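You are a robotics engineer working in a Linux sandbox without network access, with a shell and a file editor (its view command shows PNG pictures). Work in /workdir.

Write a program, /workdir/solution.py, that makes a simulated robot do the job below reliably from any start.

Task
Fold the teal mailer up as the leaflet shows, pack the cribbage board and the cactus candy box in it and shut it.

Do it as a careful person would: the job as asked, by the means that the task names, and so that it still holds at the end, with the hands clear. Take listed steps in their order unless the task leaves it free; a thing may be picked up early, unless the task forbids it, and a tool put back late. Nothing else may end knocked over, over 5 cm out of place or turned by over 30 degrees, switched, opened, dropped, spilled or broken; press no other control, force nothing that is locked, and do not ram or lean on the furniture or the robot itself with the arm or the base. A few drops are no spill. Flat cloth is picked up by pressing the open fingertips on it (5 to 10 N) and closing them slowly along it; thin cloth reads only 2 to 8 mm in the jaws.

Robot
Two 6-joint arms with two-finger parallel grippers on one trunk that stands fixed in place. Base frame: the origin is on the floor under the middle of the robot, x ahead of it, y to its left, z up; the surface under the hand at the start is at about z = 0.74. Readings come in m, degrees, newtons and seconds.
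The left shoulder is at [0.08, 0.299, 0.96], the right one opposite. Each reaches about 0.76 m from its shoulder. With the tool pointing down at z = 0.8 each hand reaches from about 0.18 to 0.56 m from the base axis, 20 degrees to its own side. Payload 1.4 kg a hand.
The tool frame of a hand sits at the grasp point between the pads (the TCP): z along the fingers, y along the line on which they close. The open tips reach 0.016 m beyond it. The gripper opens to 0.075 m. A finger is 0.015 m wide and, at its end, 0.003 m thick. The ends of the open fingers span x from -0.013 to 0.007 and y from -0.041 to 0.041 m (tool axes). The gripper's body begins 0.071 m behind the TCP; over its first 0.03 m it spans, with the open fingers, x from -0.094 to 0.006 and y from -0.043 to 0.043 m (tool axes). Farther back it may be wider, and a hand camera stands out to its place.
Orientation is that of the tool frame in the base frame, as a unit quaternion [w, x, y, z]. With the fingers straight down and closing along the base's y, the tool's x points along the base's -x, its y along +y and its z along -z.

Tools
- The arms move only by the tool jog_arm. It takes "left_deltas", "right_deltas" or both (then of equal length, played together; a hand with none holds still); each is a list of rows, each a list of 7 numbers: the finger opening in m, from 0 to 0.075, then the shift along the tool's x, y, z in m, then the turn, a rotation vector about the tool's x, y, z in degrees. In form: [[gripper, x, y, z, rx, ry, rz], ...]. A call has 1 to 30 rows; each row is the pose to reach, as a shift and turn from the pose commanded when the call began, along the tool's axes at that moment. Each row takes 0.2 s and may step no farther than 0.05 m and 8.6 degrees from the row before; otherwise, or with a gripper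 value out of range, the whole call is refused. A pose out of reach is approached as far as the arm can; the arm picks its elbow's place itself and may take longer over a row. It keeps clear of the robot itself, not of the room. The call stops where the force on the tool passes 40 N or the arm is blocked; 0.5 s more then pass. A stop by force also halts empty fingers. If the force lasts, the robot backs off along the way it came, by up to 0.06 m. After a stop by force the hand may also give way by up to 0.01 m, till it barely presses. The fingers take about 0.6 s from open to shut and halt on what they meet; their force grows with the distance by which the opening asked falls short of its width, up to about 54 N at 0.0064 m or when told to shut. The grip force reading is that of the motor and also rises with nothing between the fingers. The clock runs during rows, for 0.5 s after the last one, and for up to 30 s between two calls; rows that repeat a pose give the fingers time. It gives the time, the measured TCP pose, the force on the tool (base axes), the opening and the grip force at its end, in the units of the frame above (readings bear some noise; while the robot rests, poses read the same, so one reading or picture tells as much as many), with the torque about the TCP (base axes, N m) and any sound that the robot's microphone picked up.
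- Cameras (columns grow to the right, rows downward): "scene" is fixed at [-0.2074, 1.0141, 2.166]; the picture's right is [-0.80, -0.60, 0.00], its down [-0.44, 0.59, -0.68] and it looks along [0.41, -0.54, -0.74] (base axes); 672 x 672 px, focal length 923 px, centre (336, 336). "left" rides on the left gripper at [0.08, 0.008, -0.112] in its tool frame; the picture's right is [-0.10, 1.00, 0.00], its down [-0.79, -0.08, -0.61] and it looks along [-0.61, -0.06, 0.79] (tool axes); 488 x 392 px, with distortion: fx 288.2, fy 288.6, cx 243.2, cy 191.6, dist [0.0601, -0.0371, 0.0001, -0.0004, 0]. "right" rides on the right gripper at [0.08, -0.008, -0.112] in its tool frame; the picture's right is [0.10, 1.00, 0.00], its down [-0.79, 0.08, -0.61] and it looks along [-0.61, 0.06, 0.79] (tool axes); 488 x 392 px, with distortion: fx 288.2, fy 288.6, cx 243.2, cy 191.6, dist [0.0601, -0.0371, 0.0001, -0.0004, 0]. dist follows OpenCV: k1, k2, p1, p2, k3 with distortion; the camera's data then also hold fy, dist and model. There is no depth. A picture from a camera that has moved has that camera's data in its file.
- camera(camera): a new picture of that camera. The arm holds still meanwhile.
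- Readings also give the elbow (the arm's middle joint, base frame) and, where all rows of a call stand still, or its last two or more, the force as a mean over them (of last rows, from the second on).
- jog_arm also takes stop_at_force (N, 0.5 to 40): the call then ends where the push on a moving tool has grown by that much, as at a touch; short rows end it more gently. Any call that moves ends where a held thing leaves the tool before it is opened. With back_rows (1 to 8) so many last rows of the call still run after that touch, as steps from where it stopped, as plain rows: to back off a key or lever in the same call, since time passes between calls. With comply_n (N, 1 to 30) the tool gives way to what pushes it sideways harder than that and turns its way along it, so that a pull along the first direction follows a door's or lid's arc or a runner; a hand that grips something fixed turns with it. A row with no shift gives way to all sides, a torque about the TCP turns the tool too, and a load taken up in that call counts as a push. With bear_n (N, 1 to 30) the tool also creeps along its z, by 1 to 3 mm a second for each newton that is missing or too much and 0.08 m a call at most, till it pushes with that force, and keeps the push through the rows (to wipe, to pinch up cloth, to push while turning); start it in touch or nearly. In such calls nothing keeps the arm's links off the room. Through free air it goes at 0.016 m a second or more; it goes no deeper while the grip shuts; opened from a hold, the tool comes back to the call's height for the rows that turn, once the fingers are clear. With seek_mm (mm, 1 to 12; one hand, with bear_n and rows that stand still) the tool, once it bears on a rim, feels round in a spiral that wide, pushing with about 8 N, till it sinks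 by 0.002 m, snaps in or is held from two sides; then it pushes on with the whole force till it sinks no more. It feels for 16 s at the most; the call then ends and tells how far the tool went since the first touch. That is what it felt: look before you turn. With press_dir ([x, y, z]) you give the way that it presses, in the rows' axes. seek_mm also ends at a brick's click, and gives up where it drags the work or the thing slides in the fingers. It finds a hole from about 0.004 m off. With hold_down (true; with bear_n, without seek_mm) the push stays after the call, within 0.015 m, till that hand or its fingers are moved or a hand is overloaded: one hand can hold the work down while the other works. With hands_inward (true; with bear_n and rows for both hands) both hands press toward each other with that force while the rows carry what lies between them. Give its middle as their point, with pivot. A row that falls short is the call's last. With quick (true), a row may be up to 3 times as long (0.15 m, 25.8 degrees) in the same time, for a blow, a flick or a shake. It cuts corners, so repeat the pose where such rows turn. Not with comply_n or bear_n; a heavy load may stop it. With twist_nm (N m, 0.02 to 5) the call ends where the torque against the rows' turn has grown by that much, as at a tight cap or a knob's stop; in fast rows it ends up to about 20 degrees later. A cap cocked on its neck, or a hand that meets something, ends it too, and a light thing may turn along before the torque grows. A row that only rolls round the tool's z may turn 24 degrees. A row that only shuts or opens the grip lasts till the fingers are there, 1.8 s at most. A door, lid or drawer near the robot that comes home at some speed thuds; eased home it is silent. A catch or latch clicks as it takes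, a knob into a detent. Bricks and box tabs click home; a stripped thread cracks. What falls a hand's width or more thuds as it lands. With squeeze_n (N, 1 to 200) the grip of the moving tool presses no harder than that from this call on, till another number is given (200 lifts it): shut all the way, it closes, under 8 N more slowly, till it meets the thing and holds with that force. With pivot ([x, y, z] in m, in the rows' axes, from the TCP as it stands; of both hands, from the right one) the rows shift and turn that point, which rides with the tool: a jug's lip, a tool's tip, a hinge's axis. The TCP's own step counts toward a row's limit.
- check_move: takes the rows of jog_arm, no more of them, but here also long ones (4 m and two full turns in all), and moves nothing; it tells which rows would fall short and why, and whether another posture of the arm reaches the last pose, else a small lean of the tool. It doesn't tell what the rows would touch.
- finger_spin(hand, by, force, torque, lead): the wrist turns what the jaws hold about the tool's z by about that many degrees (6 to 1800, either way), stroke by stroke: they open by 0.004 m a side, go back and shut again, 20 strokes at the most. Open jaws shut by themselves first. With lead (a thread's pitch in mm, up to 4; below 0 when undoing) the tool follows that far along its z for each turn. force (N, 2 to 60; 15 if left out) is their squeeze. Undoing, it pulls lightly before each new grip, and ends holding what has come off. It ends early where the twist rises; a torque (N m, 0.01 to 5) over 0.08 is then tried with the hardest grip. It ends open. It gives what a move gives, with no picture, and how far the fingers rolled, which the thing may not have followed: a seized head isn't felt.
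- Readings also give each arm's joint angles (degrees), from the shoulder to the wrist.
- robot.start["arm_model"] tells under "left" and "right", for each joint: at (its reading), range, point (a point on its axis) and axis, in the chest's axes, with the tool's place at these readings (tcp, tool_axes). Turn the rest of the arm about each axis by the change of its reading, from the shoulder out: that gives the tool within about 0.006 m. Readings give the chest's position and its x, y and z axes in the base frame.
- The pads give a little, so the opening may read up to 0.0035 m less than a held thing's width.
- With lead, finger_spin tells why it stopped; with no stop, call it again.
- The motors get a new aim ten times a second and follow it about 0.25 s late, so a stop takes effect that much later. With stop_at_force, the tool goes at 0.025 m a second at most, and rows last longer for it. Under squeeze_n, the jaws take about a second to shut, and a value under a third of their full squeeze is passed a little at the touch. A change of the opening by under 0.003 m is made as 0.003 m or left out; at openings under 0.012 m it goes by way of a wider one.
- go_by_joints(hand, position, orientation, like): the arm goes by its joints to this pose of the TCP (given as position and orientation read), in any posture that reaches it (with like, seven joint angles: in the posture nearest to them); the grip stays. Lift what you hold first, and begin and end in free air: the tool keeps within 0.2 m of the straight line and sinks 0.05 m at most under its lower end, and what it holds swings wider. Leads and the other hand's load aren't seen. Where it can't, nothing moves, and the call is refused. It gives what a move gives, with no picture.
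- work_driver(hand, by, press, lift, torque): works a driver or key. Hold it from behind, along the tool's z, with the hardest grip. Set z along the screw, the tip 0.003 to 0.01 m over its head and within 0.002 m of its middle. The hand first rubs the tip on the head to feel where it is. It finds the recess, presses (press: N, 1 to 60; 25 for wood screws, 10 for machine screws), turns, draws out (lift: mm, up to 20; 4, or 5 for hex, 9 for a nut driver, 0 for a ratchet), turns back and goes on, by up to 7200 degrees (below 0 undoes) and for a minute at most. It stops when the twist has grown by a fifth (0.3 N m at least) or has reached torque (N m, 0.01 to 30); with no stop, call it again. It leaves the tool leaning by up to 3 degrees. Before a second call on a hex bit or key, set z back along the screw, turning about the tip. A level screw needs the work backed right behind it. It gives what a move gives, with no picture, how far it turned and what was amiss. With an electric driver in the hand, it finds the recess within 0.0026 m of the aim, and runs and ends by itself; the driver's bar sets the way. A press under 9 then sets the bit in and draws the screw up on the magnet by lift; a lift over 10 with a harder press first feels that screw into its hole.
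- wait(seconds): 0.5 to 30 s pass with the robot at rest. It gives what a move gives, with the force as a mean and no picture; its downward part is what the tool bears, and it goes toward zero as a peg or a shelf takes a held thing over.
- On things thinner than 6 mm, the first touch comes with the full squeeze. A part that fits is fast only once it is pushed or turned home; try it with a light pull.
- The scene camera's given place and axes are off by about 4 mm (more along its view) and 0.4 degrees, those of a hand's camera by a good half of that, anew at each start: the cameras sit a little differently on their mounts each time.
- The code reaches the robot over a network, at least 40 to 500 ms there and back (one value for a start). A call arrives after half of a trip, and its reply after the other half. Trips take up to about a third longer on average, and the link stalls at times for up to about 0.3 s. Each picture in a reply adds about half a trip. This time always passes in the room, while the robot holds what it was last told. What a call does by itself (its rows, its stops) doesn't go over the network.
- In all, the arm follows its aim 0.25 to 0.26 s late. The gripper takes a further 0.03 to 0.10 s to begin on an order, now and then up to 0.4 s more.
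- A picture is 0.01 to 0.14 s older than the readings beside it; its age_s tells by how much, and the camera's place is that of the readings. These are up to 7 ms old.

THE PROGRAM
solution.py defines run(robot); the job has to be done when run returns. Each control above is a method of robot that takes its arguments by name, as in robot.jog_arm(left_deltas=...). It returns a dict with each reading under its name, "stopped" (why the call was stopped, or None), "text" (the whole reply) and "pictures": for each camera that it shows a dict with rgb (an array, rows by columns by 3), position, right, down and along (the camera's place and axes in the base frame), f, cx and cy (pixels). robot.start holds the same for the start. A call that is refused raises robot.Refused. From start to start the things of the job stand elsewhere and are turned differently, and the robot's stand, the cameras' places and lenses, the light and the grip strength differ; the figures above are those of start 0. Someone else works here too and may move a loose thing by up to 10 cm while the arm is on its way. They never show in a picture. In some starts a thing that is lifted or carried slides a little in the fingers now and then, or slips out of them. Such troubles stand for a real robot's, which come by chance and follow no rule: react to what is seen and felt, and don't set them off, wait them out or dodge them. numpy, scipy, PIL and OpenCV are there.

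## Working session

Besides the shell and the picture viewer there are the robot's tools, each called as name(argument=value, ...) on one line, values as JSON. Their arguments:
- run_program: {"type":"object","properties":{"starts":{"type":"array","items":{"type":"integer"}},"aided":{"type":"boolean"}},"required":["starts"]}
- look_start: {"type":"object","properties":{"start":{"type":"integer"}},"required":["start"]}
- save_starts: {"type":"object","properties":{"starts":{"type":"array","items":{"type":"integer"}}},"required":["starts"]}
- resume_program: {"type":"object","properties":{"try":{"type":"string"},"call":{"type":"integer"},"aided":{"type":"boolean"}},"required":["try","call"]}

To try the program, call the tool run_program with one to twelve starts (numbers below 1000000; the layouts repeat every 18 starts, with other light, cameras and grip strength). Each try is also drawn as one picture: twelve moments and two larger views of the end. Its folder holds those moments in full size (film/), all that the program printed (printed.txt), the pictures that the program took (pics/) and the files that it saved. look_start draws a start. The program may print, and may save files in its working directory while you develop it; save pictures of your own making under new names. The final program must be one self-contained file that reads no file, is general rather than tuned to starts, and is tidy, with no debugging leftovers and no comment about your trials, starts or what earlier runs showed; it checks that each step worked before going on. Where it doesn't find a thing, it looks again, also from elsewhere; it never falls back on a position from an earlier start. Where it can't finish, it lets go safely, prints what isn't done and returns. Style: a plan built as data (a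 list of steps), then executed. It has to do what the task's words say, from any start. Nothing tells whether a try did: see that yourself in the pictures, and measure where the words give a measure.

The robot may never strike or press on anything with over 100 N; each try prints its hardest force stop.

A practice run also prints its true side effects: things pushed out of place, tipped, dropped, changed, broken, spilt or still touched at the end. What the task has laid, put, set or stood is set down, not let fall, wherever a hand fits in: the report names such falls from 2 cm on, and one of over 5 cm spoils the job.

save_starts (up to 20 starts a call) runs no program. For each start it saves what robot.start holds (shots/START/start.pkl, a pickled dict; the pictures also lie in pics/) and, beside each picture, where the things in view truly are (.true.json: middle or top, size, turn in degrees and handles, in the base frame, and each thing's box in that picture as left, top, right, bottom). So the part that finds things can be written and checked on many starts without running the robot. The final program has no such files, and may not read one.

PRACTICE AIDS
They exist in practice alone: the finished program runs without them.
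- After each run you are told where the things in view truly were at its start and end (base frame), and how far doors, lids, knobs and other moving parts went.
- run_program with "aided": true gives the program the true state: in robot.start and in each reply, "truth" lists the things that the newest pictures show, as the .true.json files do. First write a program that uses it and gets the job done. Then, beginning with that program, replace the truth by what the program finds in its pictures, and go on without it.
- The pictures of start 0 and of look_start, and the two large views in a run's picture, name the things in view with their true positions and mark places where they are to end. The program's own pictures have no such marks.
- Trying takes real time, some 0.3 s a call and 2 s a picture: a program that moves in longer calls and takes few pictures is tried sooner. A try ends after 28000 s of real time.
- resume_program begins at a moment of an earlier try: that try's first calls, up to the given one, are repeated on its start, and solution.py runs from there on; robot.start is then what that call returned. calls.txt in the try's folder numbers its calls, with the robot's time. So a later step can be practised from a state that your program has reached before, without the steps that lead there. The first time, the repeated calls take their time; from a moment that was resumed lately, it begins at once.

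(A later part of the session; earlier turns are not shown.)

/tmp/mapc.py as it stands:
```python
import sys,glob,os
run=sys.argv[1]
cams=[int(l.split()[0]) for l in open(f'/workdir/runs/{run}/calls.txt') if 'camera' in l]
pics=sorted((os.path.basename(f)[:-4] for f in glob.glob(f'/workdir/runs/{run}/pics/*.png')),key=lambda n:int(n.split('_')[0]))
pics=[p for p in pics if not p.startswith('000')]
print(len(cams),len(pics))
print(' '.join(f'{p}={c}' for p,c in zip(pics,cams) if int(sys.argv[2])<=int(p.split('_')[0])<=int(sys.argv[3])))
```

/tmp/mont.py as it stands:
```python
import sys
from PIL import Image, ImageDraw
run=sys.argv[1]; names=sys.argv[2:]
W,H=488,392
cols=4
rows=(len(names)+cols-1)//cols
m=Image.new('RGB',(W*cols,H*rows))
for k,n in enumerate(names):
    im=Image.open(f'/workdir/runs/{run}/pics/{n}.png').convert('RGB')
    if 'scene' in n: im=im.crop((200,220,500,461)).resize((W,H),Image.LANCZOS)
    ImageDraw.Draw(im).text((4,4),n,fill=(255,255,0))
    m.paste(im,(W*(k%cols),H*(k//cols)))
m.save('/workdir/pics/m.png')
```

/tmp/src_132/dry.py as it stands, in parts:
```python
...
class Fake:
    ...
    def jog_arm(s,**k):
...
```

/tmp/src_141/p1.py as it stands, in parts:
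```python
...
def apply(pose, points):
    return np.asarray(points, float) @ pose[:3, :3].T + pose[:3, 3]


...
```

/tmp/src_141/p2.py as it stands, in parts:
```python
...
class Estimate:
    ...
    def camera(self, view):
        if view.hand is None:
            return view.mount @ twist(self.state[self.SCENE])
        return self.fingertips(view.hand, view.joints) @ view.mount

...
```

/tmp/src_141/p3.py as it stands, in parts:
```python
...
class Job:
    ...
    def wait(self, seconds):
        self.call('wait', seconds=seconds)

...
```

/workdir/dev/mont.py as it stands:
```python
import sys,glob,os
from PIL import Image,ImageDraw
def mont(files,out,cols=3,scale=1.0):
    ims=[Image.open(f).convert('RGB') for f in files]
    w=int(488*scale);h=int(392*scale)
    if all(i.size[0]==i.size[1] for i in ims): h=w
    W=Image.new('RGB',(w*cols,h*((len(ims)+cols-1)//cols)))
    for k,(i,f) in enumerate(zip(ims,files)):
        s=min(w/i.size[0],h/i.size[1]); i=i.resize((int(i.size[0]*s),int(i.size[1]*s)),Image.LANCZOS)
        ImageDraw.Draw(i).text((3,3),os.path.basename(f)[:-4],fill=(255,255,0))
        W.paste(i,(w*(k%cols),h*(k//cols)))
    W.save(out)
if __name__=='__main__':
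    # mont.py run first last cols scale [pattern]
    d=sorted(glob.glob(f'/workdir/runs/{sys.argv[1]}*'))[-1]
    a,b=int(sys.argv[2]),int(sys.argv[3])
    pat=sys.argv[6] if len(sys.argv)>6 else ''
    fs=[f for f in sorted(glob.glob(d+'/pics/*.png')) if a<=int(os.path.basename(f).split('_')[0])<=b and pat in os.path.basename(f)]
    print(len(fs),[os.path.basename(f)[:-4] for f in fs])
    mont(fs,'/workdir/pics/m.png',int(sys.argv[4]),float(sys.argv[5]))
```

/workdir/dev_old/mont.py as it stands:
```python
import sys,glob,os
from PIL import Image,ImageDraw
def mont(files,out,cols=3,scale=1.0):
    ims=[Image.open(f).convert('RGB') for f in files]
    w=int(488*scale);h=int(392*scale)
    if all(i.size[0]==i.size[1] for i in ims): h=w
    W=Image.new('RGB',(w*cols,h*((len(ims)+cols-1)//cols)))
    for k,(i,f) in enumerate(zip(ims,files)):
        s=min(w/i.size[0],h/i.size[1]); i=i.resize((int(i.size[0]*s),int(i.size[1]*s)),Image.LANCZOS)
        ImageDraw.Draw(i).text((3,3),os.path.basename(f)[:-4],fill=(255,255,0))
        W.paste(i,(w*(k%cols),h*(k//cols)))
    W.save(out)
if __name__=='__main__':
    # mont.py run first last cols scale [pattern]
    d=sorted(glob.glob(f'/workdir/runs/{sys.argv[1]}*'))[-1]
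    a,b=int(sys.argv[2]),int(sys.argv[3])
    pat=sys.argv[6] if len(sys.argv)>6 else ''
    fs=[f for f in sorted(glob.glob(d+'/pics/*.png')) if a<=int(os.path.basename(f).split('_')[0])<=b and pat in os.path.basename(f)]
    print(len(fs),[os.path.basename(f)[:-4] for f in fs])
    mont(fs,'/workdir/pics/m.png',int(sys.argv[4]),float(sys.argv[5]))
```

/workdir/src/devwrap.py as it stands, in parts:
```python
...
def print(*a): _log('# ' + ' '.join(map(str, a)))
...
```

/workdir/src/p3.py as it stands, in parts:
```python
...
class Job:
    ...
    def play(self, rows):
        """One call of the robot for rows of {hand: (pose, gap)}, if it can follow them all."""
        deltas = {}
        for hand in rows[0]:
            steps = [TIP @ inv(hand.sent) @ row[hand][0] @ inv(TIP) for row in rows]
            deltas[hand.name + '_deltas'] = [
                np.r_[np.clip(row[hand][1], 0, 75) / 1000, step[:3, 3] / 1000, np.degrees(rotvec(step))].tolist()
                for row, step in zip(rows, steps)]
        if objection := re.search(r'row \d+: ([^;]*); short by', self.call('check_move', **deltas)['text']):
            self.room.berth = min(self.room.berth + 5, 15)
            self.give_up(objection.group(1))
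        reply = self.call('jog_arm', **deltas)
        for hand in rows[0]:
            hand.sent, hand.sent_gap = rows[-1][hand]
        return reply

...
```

```bash
cd /workdir; cat > /tmp/rock.py <<'E'
import glob,re
for d in sorted(glob.glob('/workdir/runs/1[1-4]*')):
    try: L=open(d+'/log.txt').read().splitlines()
    except: continue
    cur={}; out=[]; inr=False
    for l in L:
        if 'LOOK' not in l and '==' not in l:
            for k,v in re.findall(r' ([lr][toi])=(-?\d+)',l): cur[k]=int(v)
        if "'heard'" in l and inr: out.append('CLICK')
        m=re.match(r'\s+(\d+) rock_side:\d+ \|([lr])\[(.*?)\].* g([\d.]+)/(\d+)',l)
        if m:
            s=m.group(2)
            if not inr: out=[f"{d.split('/')[-1].replace('start','')} {s}{m.group(1)}"]; inr=True
            g=float(m.group(4))
            if g<24: out.append(f"{g}/{m.group(5)}:{cur.get(s+'t')}")
        elif inr and (re.match(r'\s+\d+ (?!rock_side)',l)):
            inr=False; print(' '.join(out),'=>',cur.get(s+'t'),cur.get(s+'i'))
E
python3 /tmp/rock.py | tail -130 | cut -c1-150
```

```text
115_23 l732 11.5/2:70 11.5/2:70 => 70 108
115_23 l802 12.8/4:70 9.3/5:76 => 76 102
115_27 r488 11.2/2:72 11.4/2:70 => 50 63
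115_27 r529 9.2/6:70 9.5/3:74 => 74 106
115_27 l676 11.2/3:70 8.8/34:77 => 77 104
115_29 r562 11.8/4:70 11.5/2:70 => 50 64
115_29 r603 9.2/6:70 9.2/4:73 => 73 107
115_29 l748 9.2/3:70 CLICK 9.2/5:80 => 80 100
115_30 r408 9.3/4:70 8.7/40:70 => 70 110
115_30 r455 21.7/1:57 => 54 63
115_30 r496 9.3/3:70 9.6/4:74 => 74 106
115_30 l645 9.3/5:70 9.3/5:79 => 79 101
116_22 r478 13.2/0:77 CLICK 9.0/25:80 9.5/3:80 => 80 99
116_22 l617 12.1/5:70 9.2/7:70 9.2/7:74 => 77 103
116_24 r446 13.2/0:70 9.2/3:70 9.5/3:77 => 77 104
116_24 l595 13.7/0:70 10.3/6:70 CLICK 9.5/2:81 => 81 100
116_25 r459 13.4/0:77 9.6/4:77 CLICK 9.5/4:80 => 80 102
116_25 l598 13.4/0:70 10.1/6:70 CLICK 9.5/4:81 => 81 99
116_26 r429 13.0/4:69 9.2/5:69 9.3/6:75 => 75 105
116_26 l574 13.3/6:71 9.3/4:71 CLICK 9.5/4:81 => 81 99
116_28 r506 11.9/4:69 9.2/7:69 9.2/7:74 => 74 106
116_28 l651 13.2/0:70 8.9/22:70 10.3/6:70 13.2/0:70 10.3/5:70 CLICK 9.7/1:80 => 80 100
116_31 r761 12.2/4:69 9.2/5:69 9.5/6:75 => 75 106
116_31 l908 12.6/5:69 10.2/4:69 10.2/3:69 13.3/0:69 9.9/4:69 CLICK 9.5/2:81 => 81 99
116_37 r507 12.6/5:70 10.0/5:70 9.5/2:78 => 78 102
116_37 l652 13.5/0:80 9.4/2:80 9.5/3:83 => 83 96
123_32 r525 11.2/4:70 10.2/4:70 9.6/1:79 => 79 101
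123_32 l672 13.4/0:80 9.3/4:80 9.3/4:80 => 80 99
123_33 r444 13.3/0:70 9.3/3:70 9.5/3:78 => 78 102
123_33 l589 13.5/0:70 10.0/5:70 CLICK 9.5/3:81 => 81 99
123_34 r450 12.8/0:70 9.8/2:74 CLICK 9.8/1:81 => 81 99
123_34 l591 13.2/0:80 10.0/1:80 9.5/4:84 => 84 96
123_35 r511 13.5/0:70 9.6/4:70 9.6/4:77 => 77 103
123_35 l656 13.5/0:81 9.6/4:81 9.2/4:81 => 81 99
123_36 r417 12.2/4:69 9.4/6:69 9.4/6:74 => 74 106
123_36 l564 11.9/5:69 9.4/8:69 9.4/8:78 => 78 102
123_41 r465 12.6/5:69 10.2/5:69 9.9/1:80 => 80 101
123_41 l608 13.3/0:80 9.5/4:80 9.5/3:83 => 83 96
123_45 r427 12.9/0:70 9.0/22:70 10.2/0:75 13.2/0:75 9.6/2:79 CLICK 9.6/0:79 => 79 101
123_45 l572 13.5/0:80 9.3/3:80 9.3/3:80 => 80 99
123_47 r546 11.3/3:70 9.3/3:70 9.6/4:76 => 76 104
123_47 l693 12.8/0:70 9.6/1:74 CLICK 9.6/1:82 => 82 98
125_54 r439 12.2/6:69 9.3/6:69 9.3/7:76 => 76 104
125_54 l597 12.2/6:70 9.3/5:70 CLICK 9.3/5:80 => 80 100
125_55 r502 12.4/3:70 9.3/3:70 9.3/4:76 => 76 104
125_55 l660 11.8/5:70 10.2/3:70 CLICK 9.9/1:82 => 82 98
125_56 r424 12.1/5:69 9.2/6:69 9.3/7:75 => 75 105
125_56 l578 12.6/0:80 CLICK 9.6/3:80 9.5/2:83 => 83 96
125_57 r594 13.3/0:76 9.4/5:76 9.4/6:80 => 80 100
125_57 l748 11.2/4:70 8.6/26:70 9.3/7:70 => 76 103
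125_58 r424 13.2/0:70 9.2/4:70 9.6/5:79 CLICK => 79 101
125_58 l576 13.2/0:70 9.2/4:70 CLICK 9.6/5:80 => 80 100
125_59 r511 12.5/5:69 9.4/3:72 9.4/3:80 => 80 101
125_59 l669 12.5/4:70 9.9/5:70 CLICK 9.6/2:81 => 81 99
125_60 r462 13.4/0:77 9.4/4:77 9.4/3:77 => 77 103
125_60 l618 13.0/0:70 10.2/4:70 CLICK 9.8/1:82 => 82 99
125_61 r489 13.4/0:70 9.3/4:70 9.3/4:78 => 78 103
125_61 l645 13.1/0:70 10.2/3:70 8.6/44:78 12.8/0:78 9.6/1:78 CLICK 9.6/1:82 => 82 98
125_62 r431 14.1/1:72 9.2/7:69 9.6/7:78 => 78 102
125_62 l589 12.9/7:70 8.9/19:70 8.9/15:70 12.9/0:70 8.9/24:70 9.6/1:80 => 80 100
125_63 r409 12.5/0:75 9.7/3:75 CLICK 9.7/2:80 => 80 100
125_63 l559 13.0/0:70 9.9/1:78 CLICK 8.6/54:78 11.7/0:78 9.7/2:80 9.5/2:80 => 80 99
125_64 r515 12.9/5:69 10.4/4:69 9.8/1:78 => 78 102
125_64 l665 13.2/6:70 9.2/5:70 9.2/6:78 => 78 102
125_65 r544 13.1/0:69 10.3/4:69 9.7/1:78 => 78 102
125_65 l700 13.0/0:70 13.0/0:70 CLICK 10.3/1:81 12.4/0:81 9.5/3:81 9.5/2:81 => 81 98
127_100 r530 => 91 64
127_100 r619 12.2/4:70 9.4/6:70 9.4/7:75 => 75 102
127_100 l775 13.0/0:70 10.2/4:70 CLICK 9.8/2:81 => 81 99
127_104 r475 13.3/0:77 9.7/5:77 CLICK 9.5/4:80 => 80 100
127_104 l629 12.9/0:70 12.7/0:70 CLICK 9.7/2:82 => 82 99
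132_100 r496 13.4/0:77 9.4/3:77 9.4/3:77 => 77 102
132_100 r558 13.4/0:80 CLICK 9.4/3:80 9.4/3:80 => 80 99
132_100 l710 12.3/3:70 9.3/4:70 9.4/3:80 => 80 101
132_104 r549 14.8/18:69 12.1/23:62 12.5/25:62 12.7/55:69 12.8/28:69 12.2/20:69 11.8/3:69 10.4/6:69 10.5/7:69 12.9/1:69 9.5/10:69 9.2/8:69 => 62 77
132_104 r628 => 59 81
132_104 r713 => 60 88
132_104 r798 => 60 85
132_104 r881 => 26 112
132_59 r521 13.5/6:70 9.4/4:70 8.6/52:70 12.7/2:70 9.4/4:70 8.8/24:75 13.0/1:75 8.8/23:78 CLICK 9.4/3:78 => 78 100
132_59 l683 14.0/7:71 9.1/5:71 8.6/52:77 12.5/0:77 9.6/2:77 CLICK 9.6/1:82 => 82 99
132_62 r475 11.5/5:69 9.2/6:69 9.2/7:74 => 74 106
132_62 l631 13.7/0:70 10.4/6:70 CLICK 9.6/1:82 => 82 99
132_64 r502 12.5/4:70 9.7/3:70 9.8/5:76 => 76 104
132_64 l658 12.0/4:70 9.2/7:70 9.2/7:74 => 77 103
133_104 r555 11.4/4:70 9.0/17:70 9.4/4:77 => 77 103
134_104 r553 12.9/2:70 9.2/8:70 9.2/8:74 => 74 106
135_100 r546 13.0/1:70 9.1/7:70 9.3/7:72 => 48 64
135_100 r591 13.1/1:68 9.1/5:68 9.3/6:72 => 48 65
135_100 r636 11.4/2:70 9.3/3:70 9.4/3:70 => 48 65
135_100 r681 11.5/0:70 9.3/3:70 9.4/4:70 => 48 66
135_100 r724 11.5/1:70 9.3/3:70 9.4/4:70 => 70 109
136_100 r591 11.4/1:71 9.1/4:71 9.4/5:71 => 48 65
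136_100 r636 11.4/2:71 9.1/4:71 9.4/5:71 => 71 109
138_100 r521 11.8/6:69 9.8/1:72 12.8/0:72 12.6/0:72 9.4/2:75 9.4/2:75 => 75 105
138_100 l683 12.6/0:70 10.2/5:70 CLICK 9.4/2:83 => 83 98
138_103 r665 13.4/0:72 9.2/3:69 9.2/4:69 => 52 63
138_103 r710 11.8/2:69 8.4/49:73 8.4/49:73 12.6/1:73 9.5/2:76 CLICK 9.5/1:81 => 81 100
138_103 l868 11.5/4:70 9.0/18:70 9.0/17:70 13.4/0:76 9.5/3:76 CLICK 9.5/3:82 => 82 98
138_104 r621 13.3/0:79 9.8/6:79 CLICK 9.6/5:79 => 79 100
138_104 l777 12.9/0:70 9.4/3:73 CLICK 9.4/3:82 => 82 98
138_114 r465 12.4/3:70 9.6/3:70 9.4/3:70 => 52 64
138_114 r510 12.6/2:70 10.2/5:70 10.0/4:75 => 75 105
138_114 l664 11.8/3:70 11.2/9:70 8.8/25:78 14.0/0:78 CLICK 9.0/25:81 9.6/3:84 => 84 96
138_115 r495 13.1/0:70 13.1/0:70 9.6/2:75 => 75 105
138_115 l653 13.4/0:70 10.2/6:70 CLICK 9.6/2:83 => 83 97
138_116 r744 11.7/3:70 9.6/2:70 9.6/3:70 => 62 68
138_116 r805 13.5/2:70 9.3/3:70 9.6/5:70 => 73 107
138_116 l961 12.9/0:80 8.7/50:80 8.7/49:84 12.6/1:84 9.9/3:84 9.6/1:87 => 87 93
139_118 r485 12.8/5:69 9.9/5:69 9.5/2:76 => 76 104
139_118 l645 12.6/4:70 9.4/2:75 CLICK 9.4/3:82 => 82 98
139_121 r633 11.5/3:69 8.9/19:69 8.9/24:75 13.9/0:75 10.1/1:75 9.6/2:80 => 80 100
139_121 l797 13.2/0:70 10.1/7:70 CLICK 9.4/4:83 => 83 98
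139_122 r474 13.3/0:1 10.2/0:1 10.2/0:1 13.3/0:1 10.2/0:1 10.2/0:1 13.3/0:1 10.2/0:1 10.2/0:1 13.3/0:1 10.2/0:1 10.2/1:1 => 1 None
139_122 r550 11.2/2:69 9.2/5:69 9.4/5:69 => 46 65
139_122 r593 11.2/2:68 9.4/5:68 9.4/6:68 => 48 66
139_122 r636 11.2/1:69 9.2/5:69 8.3/55:69 12.9/1:69 9.4/8:69 9.2/6:69 => 48 67
139_122 r685 11.6/1:67 9.2/4:67 9.5/6:67 => 48 67
139_122 r804 11.9/1:69 9.2/7:69 9.4/8:69 => 48 67
139_132 r528 11.2/4:70 9.1/16:70 9.1/26:77 14.0/0:77 10.1/1:77 CLICK 8.4/54:81 12.6/0:81 9.8/3:81 9.5/3:81 => 81 99
139_132 l696 11.9/2:70 9.1/7:70 CLICK 9.5/7:80 => 80 100
139_134 r487 13.2/0:70 9.2/4:70 9.2/3:70 => 52 63
139_134 r530 13.2/0:71 9.7/1:71 9.7/3:78 => 78 102
139_134 l686 13.5/0:80 9.5/3:80 9.5/3:85 => 85 95
139_152 r464 13.3/0:70 10.1/8:70 9.3/4:70 => 73 106
139_152 l622 12.7/0:70 8.7/22:70 9.7/1:78 => 78 102
140_122 r636 11.2/1:69 8.8/23:69 8.3/51:69 8.5/51:69 12.9/1:69 9.2/8:69 9.2/8:76 9.2/8:76 => 76 104
142_208 r513 11.5/3:69 9.4/2:69 CLICK 9.4/3:81 9.4/4:81 => 81 99
142_217 r549 14.1/0:70 10.2/5:70 9.0/48:70 9.0/47:70 13.1/0:73 12.8/2:73 9.9/0:79 12.8/1:79 13.4/1:79 9.6/2:79 CLICK 9.6/2:79 9.9/3:79 => 79 100
144_208 r652 13.9/0:72 8.8/18:69 9.9/0:79 9.9/1:79 => 79 101
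```

```bash
cd /workdir; sed -n '/^CARD/,/^def panel_frame/p' src/p1.py | head -70; cat > /tmp/rock2.py <<'E'
import glob,re
rows=[]
for d in sorted(glob.glob('/workdir/runs/1[1-4]*')):
    if int(d.split('/')[-1][:3])<116: continue
    try: L=open(d+'/log.txt').read().splitlines()
    except: continue
    cur={}; inr=False
    for l in L:
        if 'LOOK' not in l and '==' not in l:
            for k,v in re.findall(r' (fr|ba|[lr][toi])=(-?\d+)',l): cur[k]=int(v)
        m=re.match(r'\s+(\d+) rock_side:\d+ \|r\[(.*?)\] e\[(.*?)\].* g([\d.]+)/(\d+)',l)
        if m:
            if not inr: o=dict(n=f"{d.split('/')[-1].replace('start','')} {m.group(1)}",fr=cur.get('fr'),ba=cur.get('ba'),g=[]); inr=True
            if float(m.group(4))<24: o['g'].append(m.group(4)); o['t']=cur.get('rt'); o['fr2']=cur.get('fr'); o['p']=m.group(2); o['ro']=cur.get('ro')
        elif inr and (re.match(r'\s+\d+ (?!rock_side)',l)):
            inr=False
            if 't' in o and o['t'] and o['t']>60: rows.append(o)
for o in sorted(rows,key=lambda o:(o['fr'] or 0,o['t'])): print(o['n'],'fr',o['fr'],'>',o['fr2'],'ba',o['ba'],'top',o['t'],'g',o['g'][-1],'p',o['p'])
E
python3 /tmp/rock2.py
```

```text
CARD = 3.0
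HALF_LENGTH, HALF_WIDTH, WALL = 88.3, 51.5, 63.1
RIM = HALF_WIDTH + WALL
HOLLOW = block((-78, 78), (-46, 46), (CARD, 55))
Panel = namedtuple('Panel', 'parent pivot axis outline normals limits')


def blank_panels():
    """The flat blank as a tree of convex panels, each hinged on its parent."""
    panels = {}

    def add(name, parent, pivot, axis, outline):
        outline = cv2.convexHull(np.float32(outline))[:, 0].astype(float)
        sides = np.roll(outline, -1, 0) - outline
        normals = unit(np.c_[sides[:, 1], -sides[:, 0]])
        panels[name] = Panel(parent, np.r_[pivot, CARD / 2], axis, outline, normals, (outline * normals).sum(1))

    def mirrored(half, signs):
        return np.r_[half, np.array(half) * signs]

    add('base', None, (0, 0), X, mirrored([(HALF_LENGTH, -HALF_WIDTH), (HALF_LENGTH, HALF_WIDTH)], (-1, 1)))
    add('front', 'base', (0, -HALF_WIDTH), -X, mirrored([(85.5, -RIM), (85.5, -HALF_WIDTH)], (-1, 1)))
    add('back', 'base', (0, HALF_WIDTH), X, mirrored([(85.5, HALF_WIDTH), (85.5, RIM)], (-1, 1)))
    add('lid', 'back', (0, RIM), X, mirrored([(78.1, RIM), (78.1, 214.2)], (-1, 1)))
    add('flap', 'lid', (0, 214), X, mirrored([(72.6, 214), (72.5, 252), (66.4, 265.4), (53, 271.6)], (-1, 1)))
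    ear = np.array([(85, 55), (128, 55), (132.4, 58.5), (132.4, 96.8), (107, 111.4), (85, 112.4)])
    wing = np.array([(77.3, 115.6), (97.9, 123.3), (118.5, 141.5), (131.2, 159.8), (131, 189.4), (77.3, 208.2)])
    for side, name in ((-1, 'left '), (1, 'right ')):
        for part, parent, pivot, outline in (
                ('front ear', 'front', 85, ear * (1, -1)),
                ('back ear', 'back', 85, ear),
                ('outer', 'base', HALF_LENGTH, mirrored([(HALF_LENGTH, 53.3), (152.3, 53.1)], (1, -1))),
                ('top', name + 'outer', 151.3, mirrored([(151.3, 48.8), (158.1, 48.8)], (1, -1))),
                ('inner', name + 'top', 158.1, mirrored([(158.1, 48.8), (219.5, 45.9)], (1, -1))),
                ('wing', 'lid', 77.3, wing)):
            add(name + part, parent, (side * pivot, 0), -side * Y, outline * (side, 1))
    return panels


PANELS = blank_panels()
CREASES = list(PANELS)[1:]


def panel_frame(angles, name):
139_122 685 fr 81 > 81 ba 91 top 67 g 9.5 p 87 2 15
139_122 593 fr 81 > 81 ba 91 top 68 g 9.4 p 87 -4 14
139_122 550 fr 81 > 81 ba 91 top 69 g 9.4 p 85 -2 15
139_122 636 fr 81 > 81 ba 91 top 69 g 9.2 p 86 -4 14
136_100 591 fr 82 > 82 ba 90 top 71 g 9.4 p 87 -2 15
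136_100 636 fr 82 > 82 ba 91 top 71 g 9.4 p 87 -2 15
116_28 506 fr 82 > 82 ba 89 top 74 g 9.2 p 83 -2 19
123_36 417 fr 82 > 82 ba 89 top 74 g 9.4 p 82 -5 18
116_26 429 fr 82 > 82 ba 88 top 75 g 9.3 p 86 -2 19
116_31 761 fr 82 > 82 ba 88 top 75 g 9.5 p 85 -2 19
125_56 424 fr 82 > 82 ba 88 top 75 g 9.3 p 85 -1 20
127_100 619 fr 82 > 82 ba 87 top 75 g 9.4 p 88 -7 14
123_47 546 fr 82 > 82 ba 89 top 76 g 9.6 p 82 -3 20
125_55 502 fr 82 > 82 ba 89 top 76 g 9.3 p 81 -1 19
116_37 507 fr 82 > 82 ba 88 top 78 g 9.5 p 82 -1 16
125_61 489 fr 82 > 82 ba 88 top 78 g 9.3 p 83 -4 19
125_64 515 fr 82 > 82 ba 88 top 78 g 9.8 p 88 -2 13
125_65 544 fr 82 > 82 ba 88 top 78 g 9.7 p 85 -4 14
123_32 525 fr 82 > 82 ba 89 top 79 g 9.6 p 81 -3 14
123_41 465 fr 82 > 82 ba 88 top 80 g 9.9 p 87 -2 15
125_57 594 fr 82 > 82 ba 88 top 80 g 9.4 p 84 -2 20
125_59 511 fr 82 > 82 ba 89 top 80 g 9.4 p 86 -2 17
127_104 475 fr 82 > 88 ba 89 top 80 g 9.5 p 87 -6 17
132_104 549 fr 83 > 83 ba 88 top 69 g 9.2 p 83 -5 13
135_100 636 fr 83 > 83 ba 88 top 70 g 9.4 p 88 -3 16
135_100 681 fr 83 > 83 ba 89 top 70 g 9.4 p 88 -3 15
135_100 724 fr 83 > 83 ba 90 top 70 g 9.4 p 87 -3 16
135_100 546 fr 83 > 83 ba 87 top 72 g 9.3 p 87 -4 15
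135_100 591 fr 83 > 83 ba 88 top 72 g 9.3 p 88 -3 16
132_62 475 fr 83 > 83 ba 88 top 74 g 9.2 p 88 0 18
134_104 553 fr 83 > 83 ba 90 top 74 g 9.2 p 86 -6 18
125_54 439 fr 83 > 83 ba 88 top 76 g 9.3 p 87 -1 20
132_64 502 fr 83 > 83 ba 89 top 76 g 9.8 p 84 -4 18
139_118 485 fr 83 > 83 ba 91 top 76 g 9.5 p 85 -2 12
140_122 636 fr 83 > 83 ba 91 top 76 g 9.2 p 85 -5 10
116_24 446 fr 83 > 83 ba 88 top 77 g 9.5 p 88 -3 16
123_35 511 fr 83 > 83 ba 89 top 77 g 9.6 p 86 -3 19
125_60 462 fr 83 > 83 ba 88 top 77 g 9.4 p 84 -2 17
132_100 496 fr 83 > 83 ba 87 top 77 g 9.4 p 88 -4 19
133_104 555 fr 83 > 83 ba 90 top 77 g 9.4 p 86 -2 18
123_33 444 fr 83 > 83 ba 88 top 78 g 9.5 p 84 -4 17
125_62 431 fr 83 > 83 ba 89 top 78 g 9.6 p 89 -8 15
132_59 521 fr 83 > 88 ba 88 top 78 g 9.4 p 86 -3 13
123_45 427 fr 83 > 83 ba 88 top 79 g 9.6 p 85 -3 15
125_58 424 fr 83 > 83 ba 88 top 79 g 9.6 p 85 -1 20
116_22 478 fr 83 > 88 ba 88 top 80 g 9.5 p 84 -7 14
116_25 459 fr 83 > 88 ba 88 top 80 g 9.5 p 86 -3 18
125_63 409 fr 83 > 83 ba 88 top 80 g 9.7 p 86 -3 17
132_100 558 fr 83 > 88 ba 87 top 80 g 9.4 p 85 -3 17
123_34 450 fr 83 > 83 ba 88 top 81 g 9.8 p 85 -3 14
138_103 665 fr 84 > 84 ba 91 top 69 g 9.2 p 84 -2 13
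139_122 804 fr 84 > 84 ba 91 top 69 g 9.4 p 85 0 15
138_114 465 fr 84 > 84 ba 91 top 70 g 9.4 p 88 -1 12
139_134 487 fr 84 > 84 ba 91 top 70 g 9.2 p 85 -3 15
138_100 521 fr 84 > 84 ba 91 top 75 g 9.4 p 86 -2 13
138_114 510 fr 84 > 84 ba 90 top 75 g 10.0 p 88 1 15
138_115 495 fr 84 > 84 ba 91 top 75 g 9.6 p 87 -3 10
139_134 530 fr 84 > 84 ba 91 top 78 g 9.7 p 88 -2 15
142_217 549 fr 84 > 88 ba 91 top 79 g 9.9 p 86 -5 6
144_208 652 fr 84 > 84 ba 91 top 79 g 9.9 p 86 -7 6
139_121 633 fr 84 > 84 ba 91 top 80 g 9.6 p 85 -3 6
138_103 710 fr 84 > 84 ba 91 top 81 g 9.5 p 84 0 9
142_208 513 fr 84 > 88 ba 91 top 81 g 9.4 p 86 -5 6
138_116 744 fr 85 > 85 ba 91 top 70 g 9.6 p 83 -0 15
138_116 805 fr 85 > 85 ba 91 top 70 g 9.6 p 89 -2 14
139_152 464 fr 85 > 85 ba 91 top 70 g 9.3 p 83 -3 15
138_104 621 fr 85 > 88 ba 91 top 79 g 9.6 p 87 -7 15
139_132 528 fr 85 > 88 ba 91 top 81 g 9.5 p 84 0 12
```

```bash
cd /workdir; cat > solution.py <<'E'
import numpy as np
from scipy.spatial.transform import Rotation as R
def run(robot):
    T={}
    def show(tag,r):
        for c in ('scene','right'):
            for t in robot.camera(camera=c)['truth']: T[t['name']]=t
        print(tag,{n[12:]:t.get('now') for n,t in T.items() if n[12:] in('back wall','front wall','right wall top','right inner wall','right outer wall')},r.get('heard'),r['right_finger_gap'],r['left_wrist_force'])
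    r=robot.start; show('start',r)
    yaw=np.radians(-102); bx=np.array([np.cos(yaw),np.sin(yaw),0]); by=np.array([-bx[1],bx[0],0])
    w,x,y,z=r['left_orientation']; M=R.from_quat([x,y,z,w]).as_matrix()
    r=robot.wait(seconds=3); show('wait',r)
    for k in range(4):
        d=-1.5
        shift=R.from_rotvec(np.radians(d)*bx).apply([0,0,.045])-[0,0,.045]
        r=robot.jog_arm(left_deltas=[[0,*(M.T@shift),*(M.T@bx*d)]]*4); show(f'lean {d*(k+1)}',r)
E
```

```text
(no output)
```

resume_program(try="141_start208", call=625, aided=true)

```text
start 208: the program ran to its end; ended at 735 s after 17 calls; force stops 0; side effects: prize box is still touched; prize box left back ear is still touched; prize box right side is still touched; prize box right inner is still touched; picture: runs/146_start208/film.png
truly, at the start (base frame, m): teal mailer middle [0.47, 0.033, 0.741], turned 47.0 degrees; cribbage board middle [0.316, 0.357, 0.748], turned -155.0 degrees; teal mailer inside top [0.467, 0.036, 0.743], turned 47.0 degrees; cactus candy box middle [0.323, -0.207, 0.749], turned 82.0 degrees; teal mailer left inner wall middle [0.342, -0.105, 0.741], turned to -0.0 degrees (shut 90.0, open 0.0); teal mailer left wall top middle [0.365, -0.08, 0.741], turned to -0.0 degrees (shut 90.0, open 0.0); teal mailer left outer wall middle [0.388, -0.055, 0.741], turned to -0.0 degrees (shut 90.0, open 0.0); teal mailer left back ear middle [0.337, 0.01, 0.741], turned to 0.0 degrees (shut 90.0, open 0.0); teal mailer left front ear middle [0.457, -0.101, 0.741], turned to -0.0 degrees (shut 90.0, open 0.0); teal mailer left lid wing middle [0.281, 0.071, 0.741], turned to 0.0 degrees (shut 90.0, open 0.0); teal mailer front wall middle [0.53, -0.023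, 0.741], turned to 0.0 degrees (shut 90.0, open 0.0); teal mailer back wall middle [0.408, 0.09, 0.741], turned to -0.0 degrees (shut 90.0, open 0.0); mailer leaflet middle [0.579, -0.329, 0.873], turned -84.0 degrees; teal mailer lid middle [0.349, 0.145, 0.741], turned to -0.0 degrees (shut 90.0, open 0.0); teal mailer tuck flap middle [0.291, 0.198, 0.741], turned to -0.0 degrees (shut 90.0, open 0.0); teal mailer right back ear middle [0.482, 0.168, 0.741], turned to 0.0 degrees (shut 90.0, open 0.0)
truly, at the end (base frame, m): teal mailer middle [0.413, 0.065, 0.742], turned -102.0 degrees; cribbage board middle [0.338, 0.409, 0.748], turned 180.0 degrees; cactus candy box middle [0.306, -0.41, 0.749], turned -1.0 degrees; teal mailer right outer wall middle [0.396, -0.022, 0.773], turned to 89.9 degrees (shut 90.0, open 0.0); teal mailer right front ear middle [0.365, -0.012, 0.774], turned to 89.5 degrees (shut 90.0, open 0.0); teal mailer right inner wall middle [0.397, -0.015, 0.776], turned to 107.2 degrees (shut 90.0, open 0.0); teal mailer left back ear middle [0.485, 0.16, 0.772], turned to 3.9 degrees (shut 90.0, open 0.0); teal mailer right wall top middle [0.396, -0.018, 0.806], turned to 72.9 degrees (shut 90.0, open 0.0); teal mailer left lid wing middle [0.488, 0.152, 0.854], turned to 1.0 degrees (shut 90.0, open 0.0); teal mailer left outer wall middle [0.438, 0.183, 0.742], turned to 0.8 degrees (shut 90.0, open 0.0); teal mailer left wall top middle [0.445, 0.217, 0.743], turned to 1.0 degrees (shut 90.0, open 0.0); teal mailer front wall middle [0.36, 0.076, 0.773], turned to 84.1 degrees (shut 90.0, open 0.0); teal mailer left inner wall middle [0.452, 0.25, 0.744], turned to 1.0 degrees (shut 90.0, open 0.0); teal mailer left front ear middle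 [0.382, 0.181, 0.772], turned to -0.9 degrees (shut 90.0, open 0.0); teal mailer back wall middle [0.465, 0.054, 0.773], turned to 87.7 degrees (shut 90.0, open 0.0); teal mailer right lid wing middle [0.447, -0.044, 0.854], turned to 2.2 degrees (shut 90.0, open 0.0)
truly, parts that move: teal mailer left inner wall turns from 90 (shut) to 0 (open) degrees: -0 at the start, -0 to 1 on the way, 1 at the end; teal mailer left wall top turns from 90 (shut) to 0 (open) degrees: -0 at the start, -0 to 1.1 on the way, 1 at the end; teal mailer left outer wall turns from 90 (shut) to 0 (open) degrees: -0 at the start, -0 to 0.8 on the way, 0.8 at the end; teal mailer left back ear turns from 90 (shut) to 0 (open) degrees: 0 at the start, 0 to 4.3 on the way, 3.9 at the end; teal mailer left front ear turns from 90 (shut) to 0 (open) degrees: -0 at the start, -0.9 to -0 on the way, -0.9 at the end; teal mailer left lid wing turns from 90 (shut) to 0 (open) degrees: 0 at the start, 0 to 1 on the way, 1 at the end; teal mailer front wall turns from 90 (shut) to 0 (open) degrees: 0 at the start, 0 to 84.1 on the way, 84.1 at the end; teal mailer back wall turns from 90 (shut) to 0 (open) degrees: -0 at the start, -0 to 91.3 on the way, 87.7 at the end
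start {'right outer wall': 90.0, 'right inner wall': 110.6, 'right wall top': 69.4, 'front wall': 84.1, 'back wall': 91.3} None 0.0095 [1.0, 1.3, 4.8]
wait {'right outer wall': 90.0, 'right inner wall': 110.6, 'right wall top': 69.4, 'front wall': 84.1, 'back wall': 91.3} None 0.0095 [2.1, 0.5, 4.5]
lean -1.5 {'right outer wall': 90.0, 'right inner wall': 110.6, 'right wall top': 69.4, 'front wall': 84.1, 'back wall': 91.3} None 0.0095 [-1.2, -0.6, 4.3]
lean -3.0 {'right outer wall': 89.9, 'right inner wall': 108.8, 'right wall top': 71.3, 'front wall': 84.1, 'back wall': 90.7} None 0.0095 [-1.0, 0.2, 2.0]
lean -4.5 {'right outer wall': 89.9, 'right inner wall': 107.7, 'right wall top': 72.4, 'front wall': 84.1, 'back wall': 89.3} None 0.0095 [-0.6, -0.4, 2.4]
lean -6.0 {'right outer wall': 89.9, 'right inner wall': 107.2, 'right wall top': 72.9, 'front wall': 84.1, 'back wall': 87.7} None 0.0095 [-1.3, 0.4, 2.9]
```

```bash
cd /workdir; ./sm 135; ./sm 136; W=170 ./lg 135_start100 505 600 | grep -v "held thing" | head -70
```

```text
135_start100 t=886 real=335 cpu=83 rRsw430 [!482 the arm would meet the robot's body] +501 +559 b585 +604 b630 +649 b675 +694 pRt737 E756
136_start100 t=797 real=124 cpu=27 rRsw559 b585 +604 b630 pRt649 <click658> fLbe674
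506 take_hold |l[-135 65 80] e[-1 0 -1] F[0 1 1] g30.2/0 
508 take_hold |l[-110 55 40] e[-1 1 1] F[0 0 1] g30.2/0 
510 take_hold |l[-109 54 39] e[0 -1 0] F[-1 1 0] g30.2/0 
512 take_hold |l[-109 53 38] e[0 -1 -1] F[-1 -1 2] g2.2/50 M[356 44 -92 0] ba=85
  place [374 49 -92] usual (375, 50, -90) strain 0.00
514 carry |l[-40 50 -1] e[0 -2 -1] F[0 -1 3] g2.2/51 
516 carry |l[-42 56 -1] e[1 -9 -1] F[-1 0 3] g2.2/51 M[360 43 -92 1] 
517 LOOK l 55/58 l[0 11 -1] box[366 48 -91] err[6 5 1] fr=81 ba=87 lbe=3(-1) rfe=100(97) rbe=89(92) ro=48(51) rt=4(39) ri=51(1)
519 station |l[-41 51 -3] e[-1 -10 -2] F[0 0 7] g2.2/51 
521 lean_back_wall |l[-40 50 -3] e[-1 -10 -2] F[0 -2 5] g2.2/51 ba=81
523 raise_bent_side |r[147 -50 102] e[1 -1 1] F[-1 1 0] g64.8/0 ro=57
524 LOOK r 127/169 r[0 4 -1] box[363 48 -91] err[2 5 1] fr=78(82) ba=81 rfe=95 rbe=98(92) ro=54 rt=4(39) ri=50(1) rw=3
526 raise_bent_side |r[68 -13 58] e[5 3 0] F[3 0 1] g65.0/1 M[365 41 -89 0] lbe=-4 rfe=101 ro=92 rt=72 ri=8
527 LOOK r 139/169 r[-4 -4 1] box[364 45 -89] err[-1 4 0] fr=79(82) ba=80 lbe=-3 rfe=97(101) rbe=97(92) ro=92 rt=85(72) ri=-5(8) rw=3
529 roll_side |r[40 -17 52] e[0 -2 0] F[0 -1 3] g50.4/0 rt=82 ri=29
531 roll_side |r[39 -11 32] e[0 -3 -1] F[1 -1 2] g50.4/0 ri=50
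533 roll_side |r[39 -8 18] e[0 -6 -2] F[1 -1 1] g50.4/1 rfe=97 ri=58
535 lean_back_wall |l[-42 55 -3] e[-2 -9 -3] F[0 1 6] g2.2/51 ba=87
537 roll_side |r[75 -6 18] e[2 -3 -2] F[0 1 -1] g33.0/1 rfe=93 ri=73
538 LOOK r 34/63 r[1 -3 -2] box[368 46 -89] err[2 3 0] fr=79(82) ba=86 lbe=-3 rfe=98(93) rbe=97(92) rt=85 ri=68(73) rw=3
542 roll_side |r[84 -7 17] e[3 -4 -3] F[0 0 0] g17.1/4 rt=73 ri=99
546 rock_side |r[86 -6 17] e[2 -3 -3] F[0 0 0] g13.0/1 M[368 43 -89 0] rt=70 ri=107
548 rock_side |r[87 -6 17] e[3 -3 -3] F[0 0 -1] g9.1/7 ri=111
550 rock_side |r[87 -4 15] e[2 -1 3] F[2 -2 2] g9.3/7 rt=72 ri=108
552 rock_side |r[83 -1 15] e[-2 2 3] F[0 -1 1] g26.2/0 M[371 42 -87 0] rt=68 ri=98
554 rock_side |r[81 -22 122] e[-4 2 1] F[0 1 0] g26.2/0 M[366 45 -90 0] ro=53 rt=48 ri=64
557 LOOK rls 298/343 l[3 -1 1] r[3 4 0] box[366 50 -90] err[0 5 0] fr=81 ba=87 li=2 lfe=-3 lbe=-2 lw=2 rfe=96(88) rbe=97(92) ro=52 rt=51(48) ri=62
  inspect ro90>86 rt75>70 ri105>105 263/372 | ro52>52 rt50>51 ri62>62 298/343 | ro20>20 rt3>3 ri3>3 246/461
559 rest |r[360 -74 190] e[-1 2 0] F[0 0 -1] g26.2/0 
== roll the right side wall over | call 559 t=665 real=129 cpu=35 chk=22 | box[366 50 -90] err[0 5 0] fr=81 ba=87 li=2 lfe=-3 lbe=-2 lw=2 rfe=96(88) rbe=97(92) ro=52 rt=5
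  place [373 48 -92] usual (375, 50, -90) strain 0.00
561 carry |l[-38 53 -1] e[-1 -6 -1] F[-2 -1 1] g2.2/51 
563 carry |l[-34 60 -2] e[-1 -6 -2] F[0 -2 2] g2.2/51 M[373 42 -92 0] 
564 LOOK l 49/52 l[-1 -1 0] box[374 46 -92] err[1 4 0] fr=81 ba=90 li=2(-0) lbe=-2 rfe=96(88) rbe=97(92) ro=52 rt=50 ri=62
566 station |l[-41 51 -3] e[-2 -6 -4] F[-1 -2 6] g2.2/51 
568 lean_back_wall |l[-41 51 -3] e[-2 -7 -3] F[-1 -1 5] g2.2/51 ba=82
570 raise_bent_side |r[140 -47 104] e[-1 2 3] F[0 1 0] g65.3/0 
571 LOOK r 174/200 r[2 2 1] box[373 46 -92] err[0 4 1] fr=81 ba=81 li=2 lbe=-2 rfe=91(88) rbe=97(92) ro=52 rt=52(48) ri=60(64) rw=2
573 raise_bent_side |r[69 -15 55] e[5 1 -3] F[4 -1 0] g65.3/0 ro=82
574 LOOK r 100/138 r[0 2 0] box[371 46 -93] err[-1 4 0] fr=81 ba=81 lbe=-2 rbe=97(89) ro=82 rt=58(48) ri=54(63) rw=2
576 roll_side |r[43 -18 50] e[2 -3 -3] F[1 0 0] g49.6/0 M[369 44 -95 0] lbe=0 ri=76
578 roll_side |r[41 -11 30] e[2 -3 -3] F[1 0 1] g49.6/0 ro=86 rt=56 ri=82
580 roll_side |r[42 -7 16] e[3 -4 -4] F[2 0 0] g49.6/1 M[372 42 -93 0] rt=60
582 lean_back_wall |l[-42 54 -3] e[-2 -6 -4] F[-1 1 7] g2.2/51 ba=88
584 roll_side |r[76 -5 17] e[3 -2 -3] F[-1 0 0] g33.1/1 rt=64 ri=94
585 LOOK r BAD 25/60 r[0 0 0] box[371 46 -93] err[-1 3 0] fr=81 ba=89 lbe=-2 rbe=97(89) rt=85(64) ri=68(94) rw=2
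587 LOOK rls 185/257 l[-1 3 1] r[0 6 0] box[373 48 -93] err[1 5 0] fr=81 ba=87 li=3(-0) fl=-2 lbe=-2 rbe=97(89) ro=88 rt=85(64) ri=68(94) rw=3
589 roll_side |r[86 -6 17] e[4 -3 -3] F[0 0 -1] g16.8/2 rt=71 ri=102
591 rock_side |r[87 -5 18] e[3 -2 -2] F[0 1 -1] g13.1/1 rt=68 ri=108
593 rock_side |r[88 -5 18] e[4 -2 -2] F[0 -1 -1] g9.1/5 ri=111
595 rock_side |r[88 -3 16] e[4 0 4] F[3 -1 1] g9.3/6 M[375 42 -92 0] lbe=-2 rt=72 ri=108
597 rock_side |r[81 -1 16] e[-3 2 4] F[1 -1 -1] g26.6/1 rt=68 ri=96
599 rock_side |r[79 -23 122] e[-5 1 1] F[1 0 -1] g26.2/0 M[370 45 -95 1] lbe=0 ro=53 rt=48 ri=65
```

```bash
cd /workdir; tail -32 runs/141_start211/printed.txt | cut -c1-170; python3 /tmp/mapc.py 141_start211 690 900
```

```text
raise the back wall
make the back wall stay up
fold the right back ear in
fold the right front ear in
roll the right side wall over
press the right tab home
fold the left back ear in
fold the left front ear in
roll the left side wall over
press the left tab home
  a move was stopped: stopped in row 11 (left hand): the force on the tool passed its limit at 40 N (the readings are from after the stop); the commanded pose is now the 
press the left tab home
pack the cribbage board
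  the arm would meet the robot's body
pack the cribbage board
  the arm would meet the robot's body
pack the cribbage board
  the arm would meet the robot's body
pack the cribbage board
  the arm would meet the robot's body
pack the cribbage board
  the arm would meet the robot's body
  a move was stopped: stopped in row 3 (left hand): the held thing left the tool; the commanded pose is now the measured one
  the cribbage board is not in the hand
pack the cribbage board
  a move was stopped: stopped in row 4 (left hand): the held thing left the tool; the commanded pose is now the measured one
  the cribbage board is not in the hand
pack the cribbage board
  the arm would meet the robot's body
pack the cribbage board
  the arm would meet the robot's body
not done: pack the cribbage board; pack the candy box; fold the lid's left wing in; fold the lid's right wing in; bend the tuck flap; shut the lid
175 175
695_left=650 701_right=655 714_right=668 719_left=673 732_left=685 733_right=686 734_scene=687 741_right=694 746_left=699 758_left=711 759_right=712 760_scene=713 767_right=720 772_left=725 781_left=734 782_left=735 787_left=740 796_left=749 814_left=766 821_right=773 828_right=780 833_left=785 843_left=794 844_right=795 845_scene=796 864_left=815 865_right=816 866_scene=817 869_left=820 878_left=829 887_left=838 892_left=843
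```

```bash
cd /workdir; sed -n 766,842p runs/141_start211/calls.txt | sed 's/check_move/c/;s/jog_arm/J/;s/ s / /' | tr '\n' ';'; python3 /tmp/mont.py 141_start211 814_left 821_right 828_right 833_left 843_left 844_right 845_scene 864_left 866_scene 869_left 878_left 887_left
```

```text
766 932.6 camera;767 933.4 c;768 936.0 J;769 936.4 c;770 937.6 J;771 937.9 c;772 939.2 J;773 939.5 camera;774 940.0 c;775 941.2 J;776 941.5 c;777 943.0 J;778 943.3 c;779 945.0 J;780 945.2 camera;781 946.6 c;782 950.4 J;783 951.0 c;784 955.6 J;785 955.8 camera;786 956.4 c;787 957.5 J;788 957.8 c;789 958.9 J;790 959.2 c;791 962.0 J;792 962.2 c;793 964.6 J;794 964.9 camera;795 966.1 camera;796 966.5 camera;797 969.2 c;798 970.5 J;799 970.8 c;800 972.0 J;801 972.2 c;802 975.7 J;803 975.9 c;804 977.1 J;805 977.4 c;806 978.7 J;807 979.0 c;808 981.0 J;809 981.2 c;810 982.4 J;811 982.8 c;812 986.8 J;813 987.0 c;814 988.2 J;815 988.4 camera;816 988.8 camera;817 989.2 camera;818 992.5 c;819 996.5 J;820 996.7 camera;821 997.2 c;822 998.4 J;823 998.7 c;824 999.8 J;825 1000.1 c;826 1002.9 J;827 1003.1 c;828 1005.5 J;829 1005.8 camera;830 1006.4 c;831 1007.8 J;832 1008.1 c;833 1009.2 J;834 1009.5 c;835 1012.5 J;836 1012.7 c;837 1015.3 J;838 1015.6 camera;839 1017.5 c;840 1022.9 J;841 1023.4 c;842 1025.2 J;
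```

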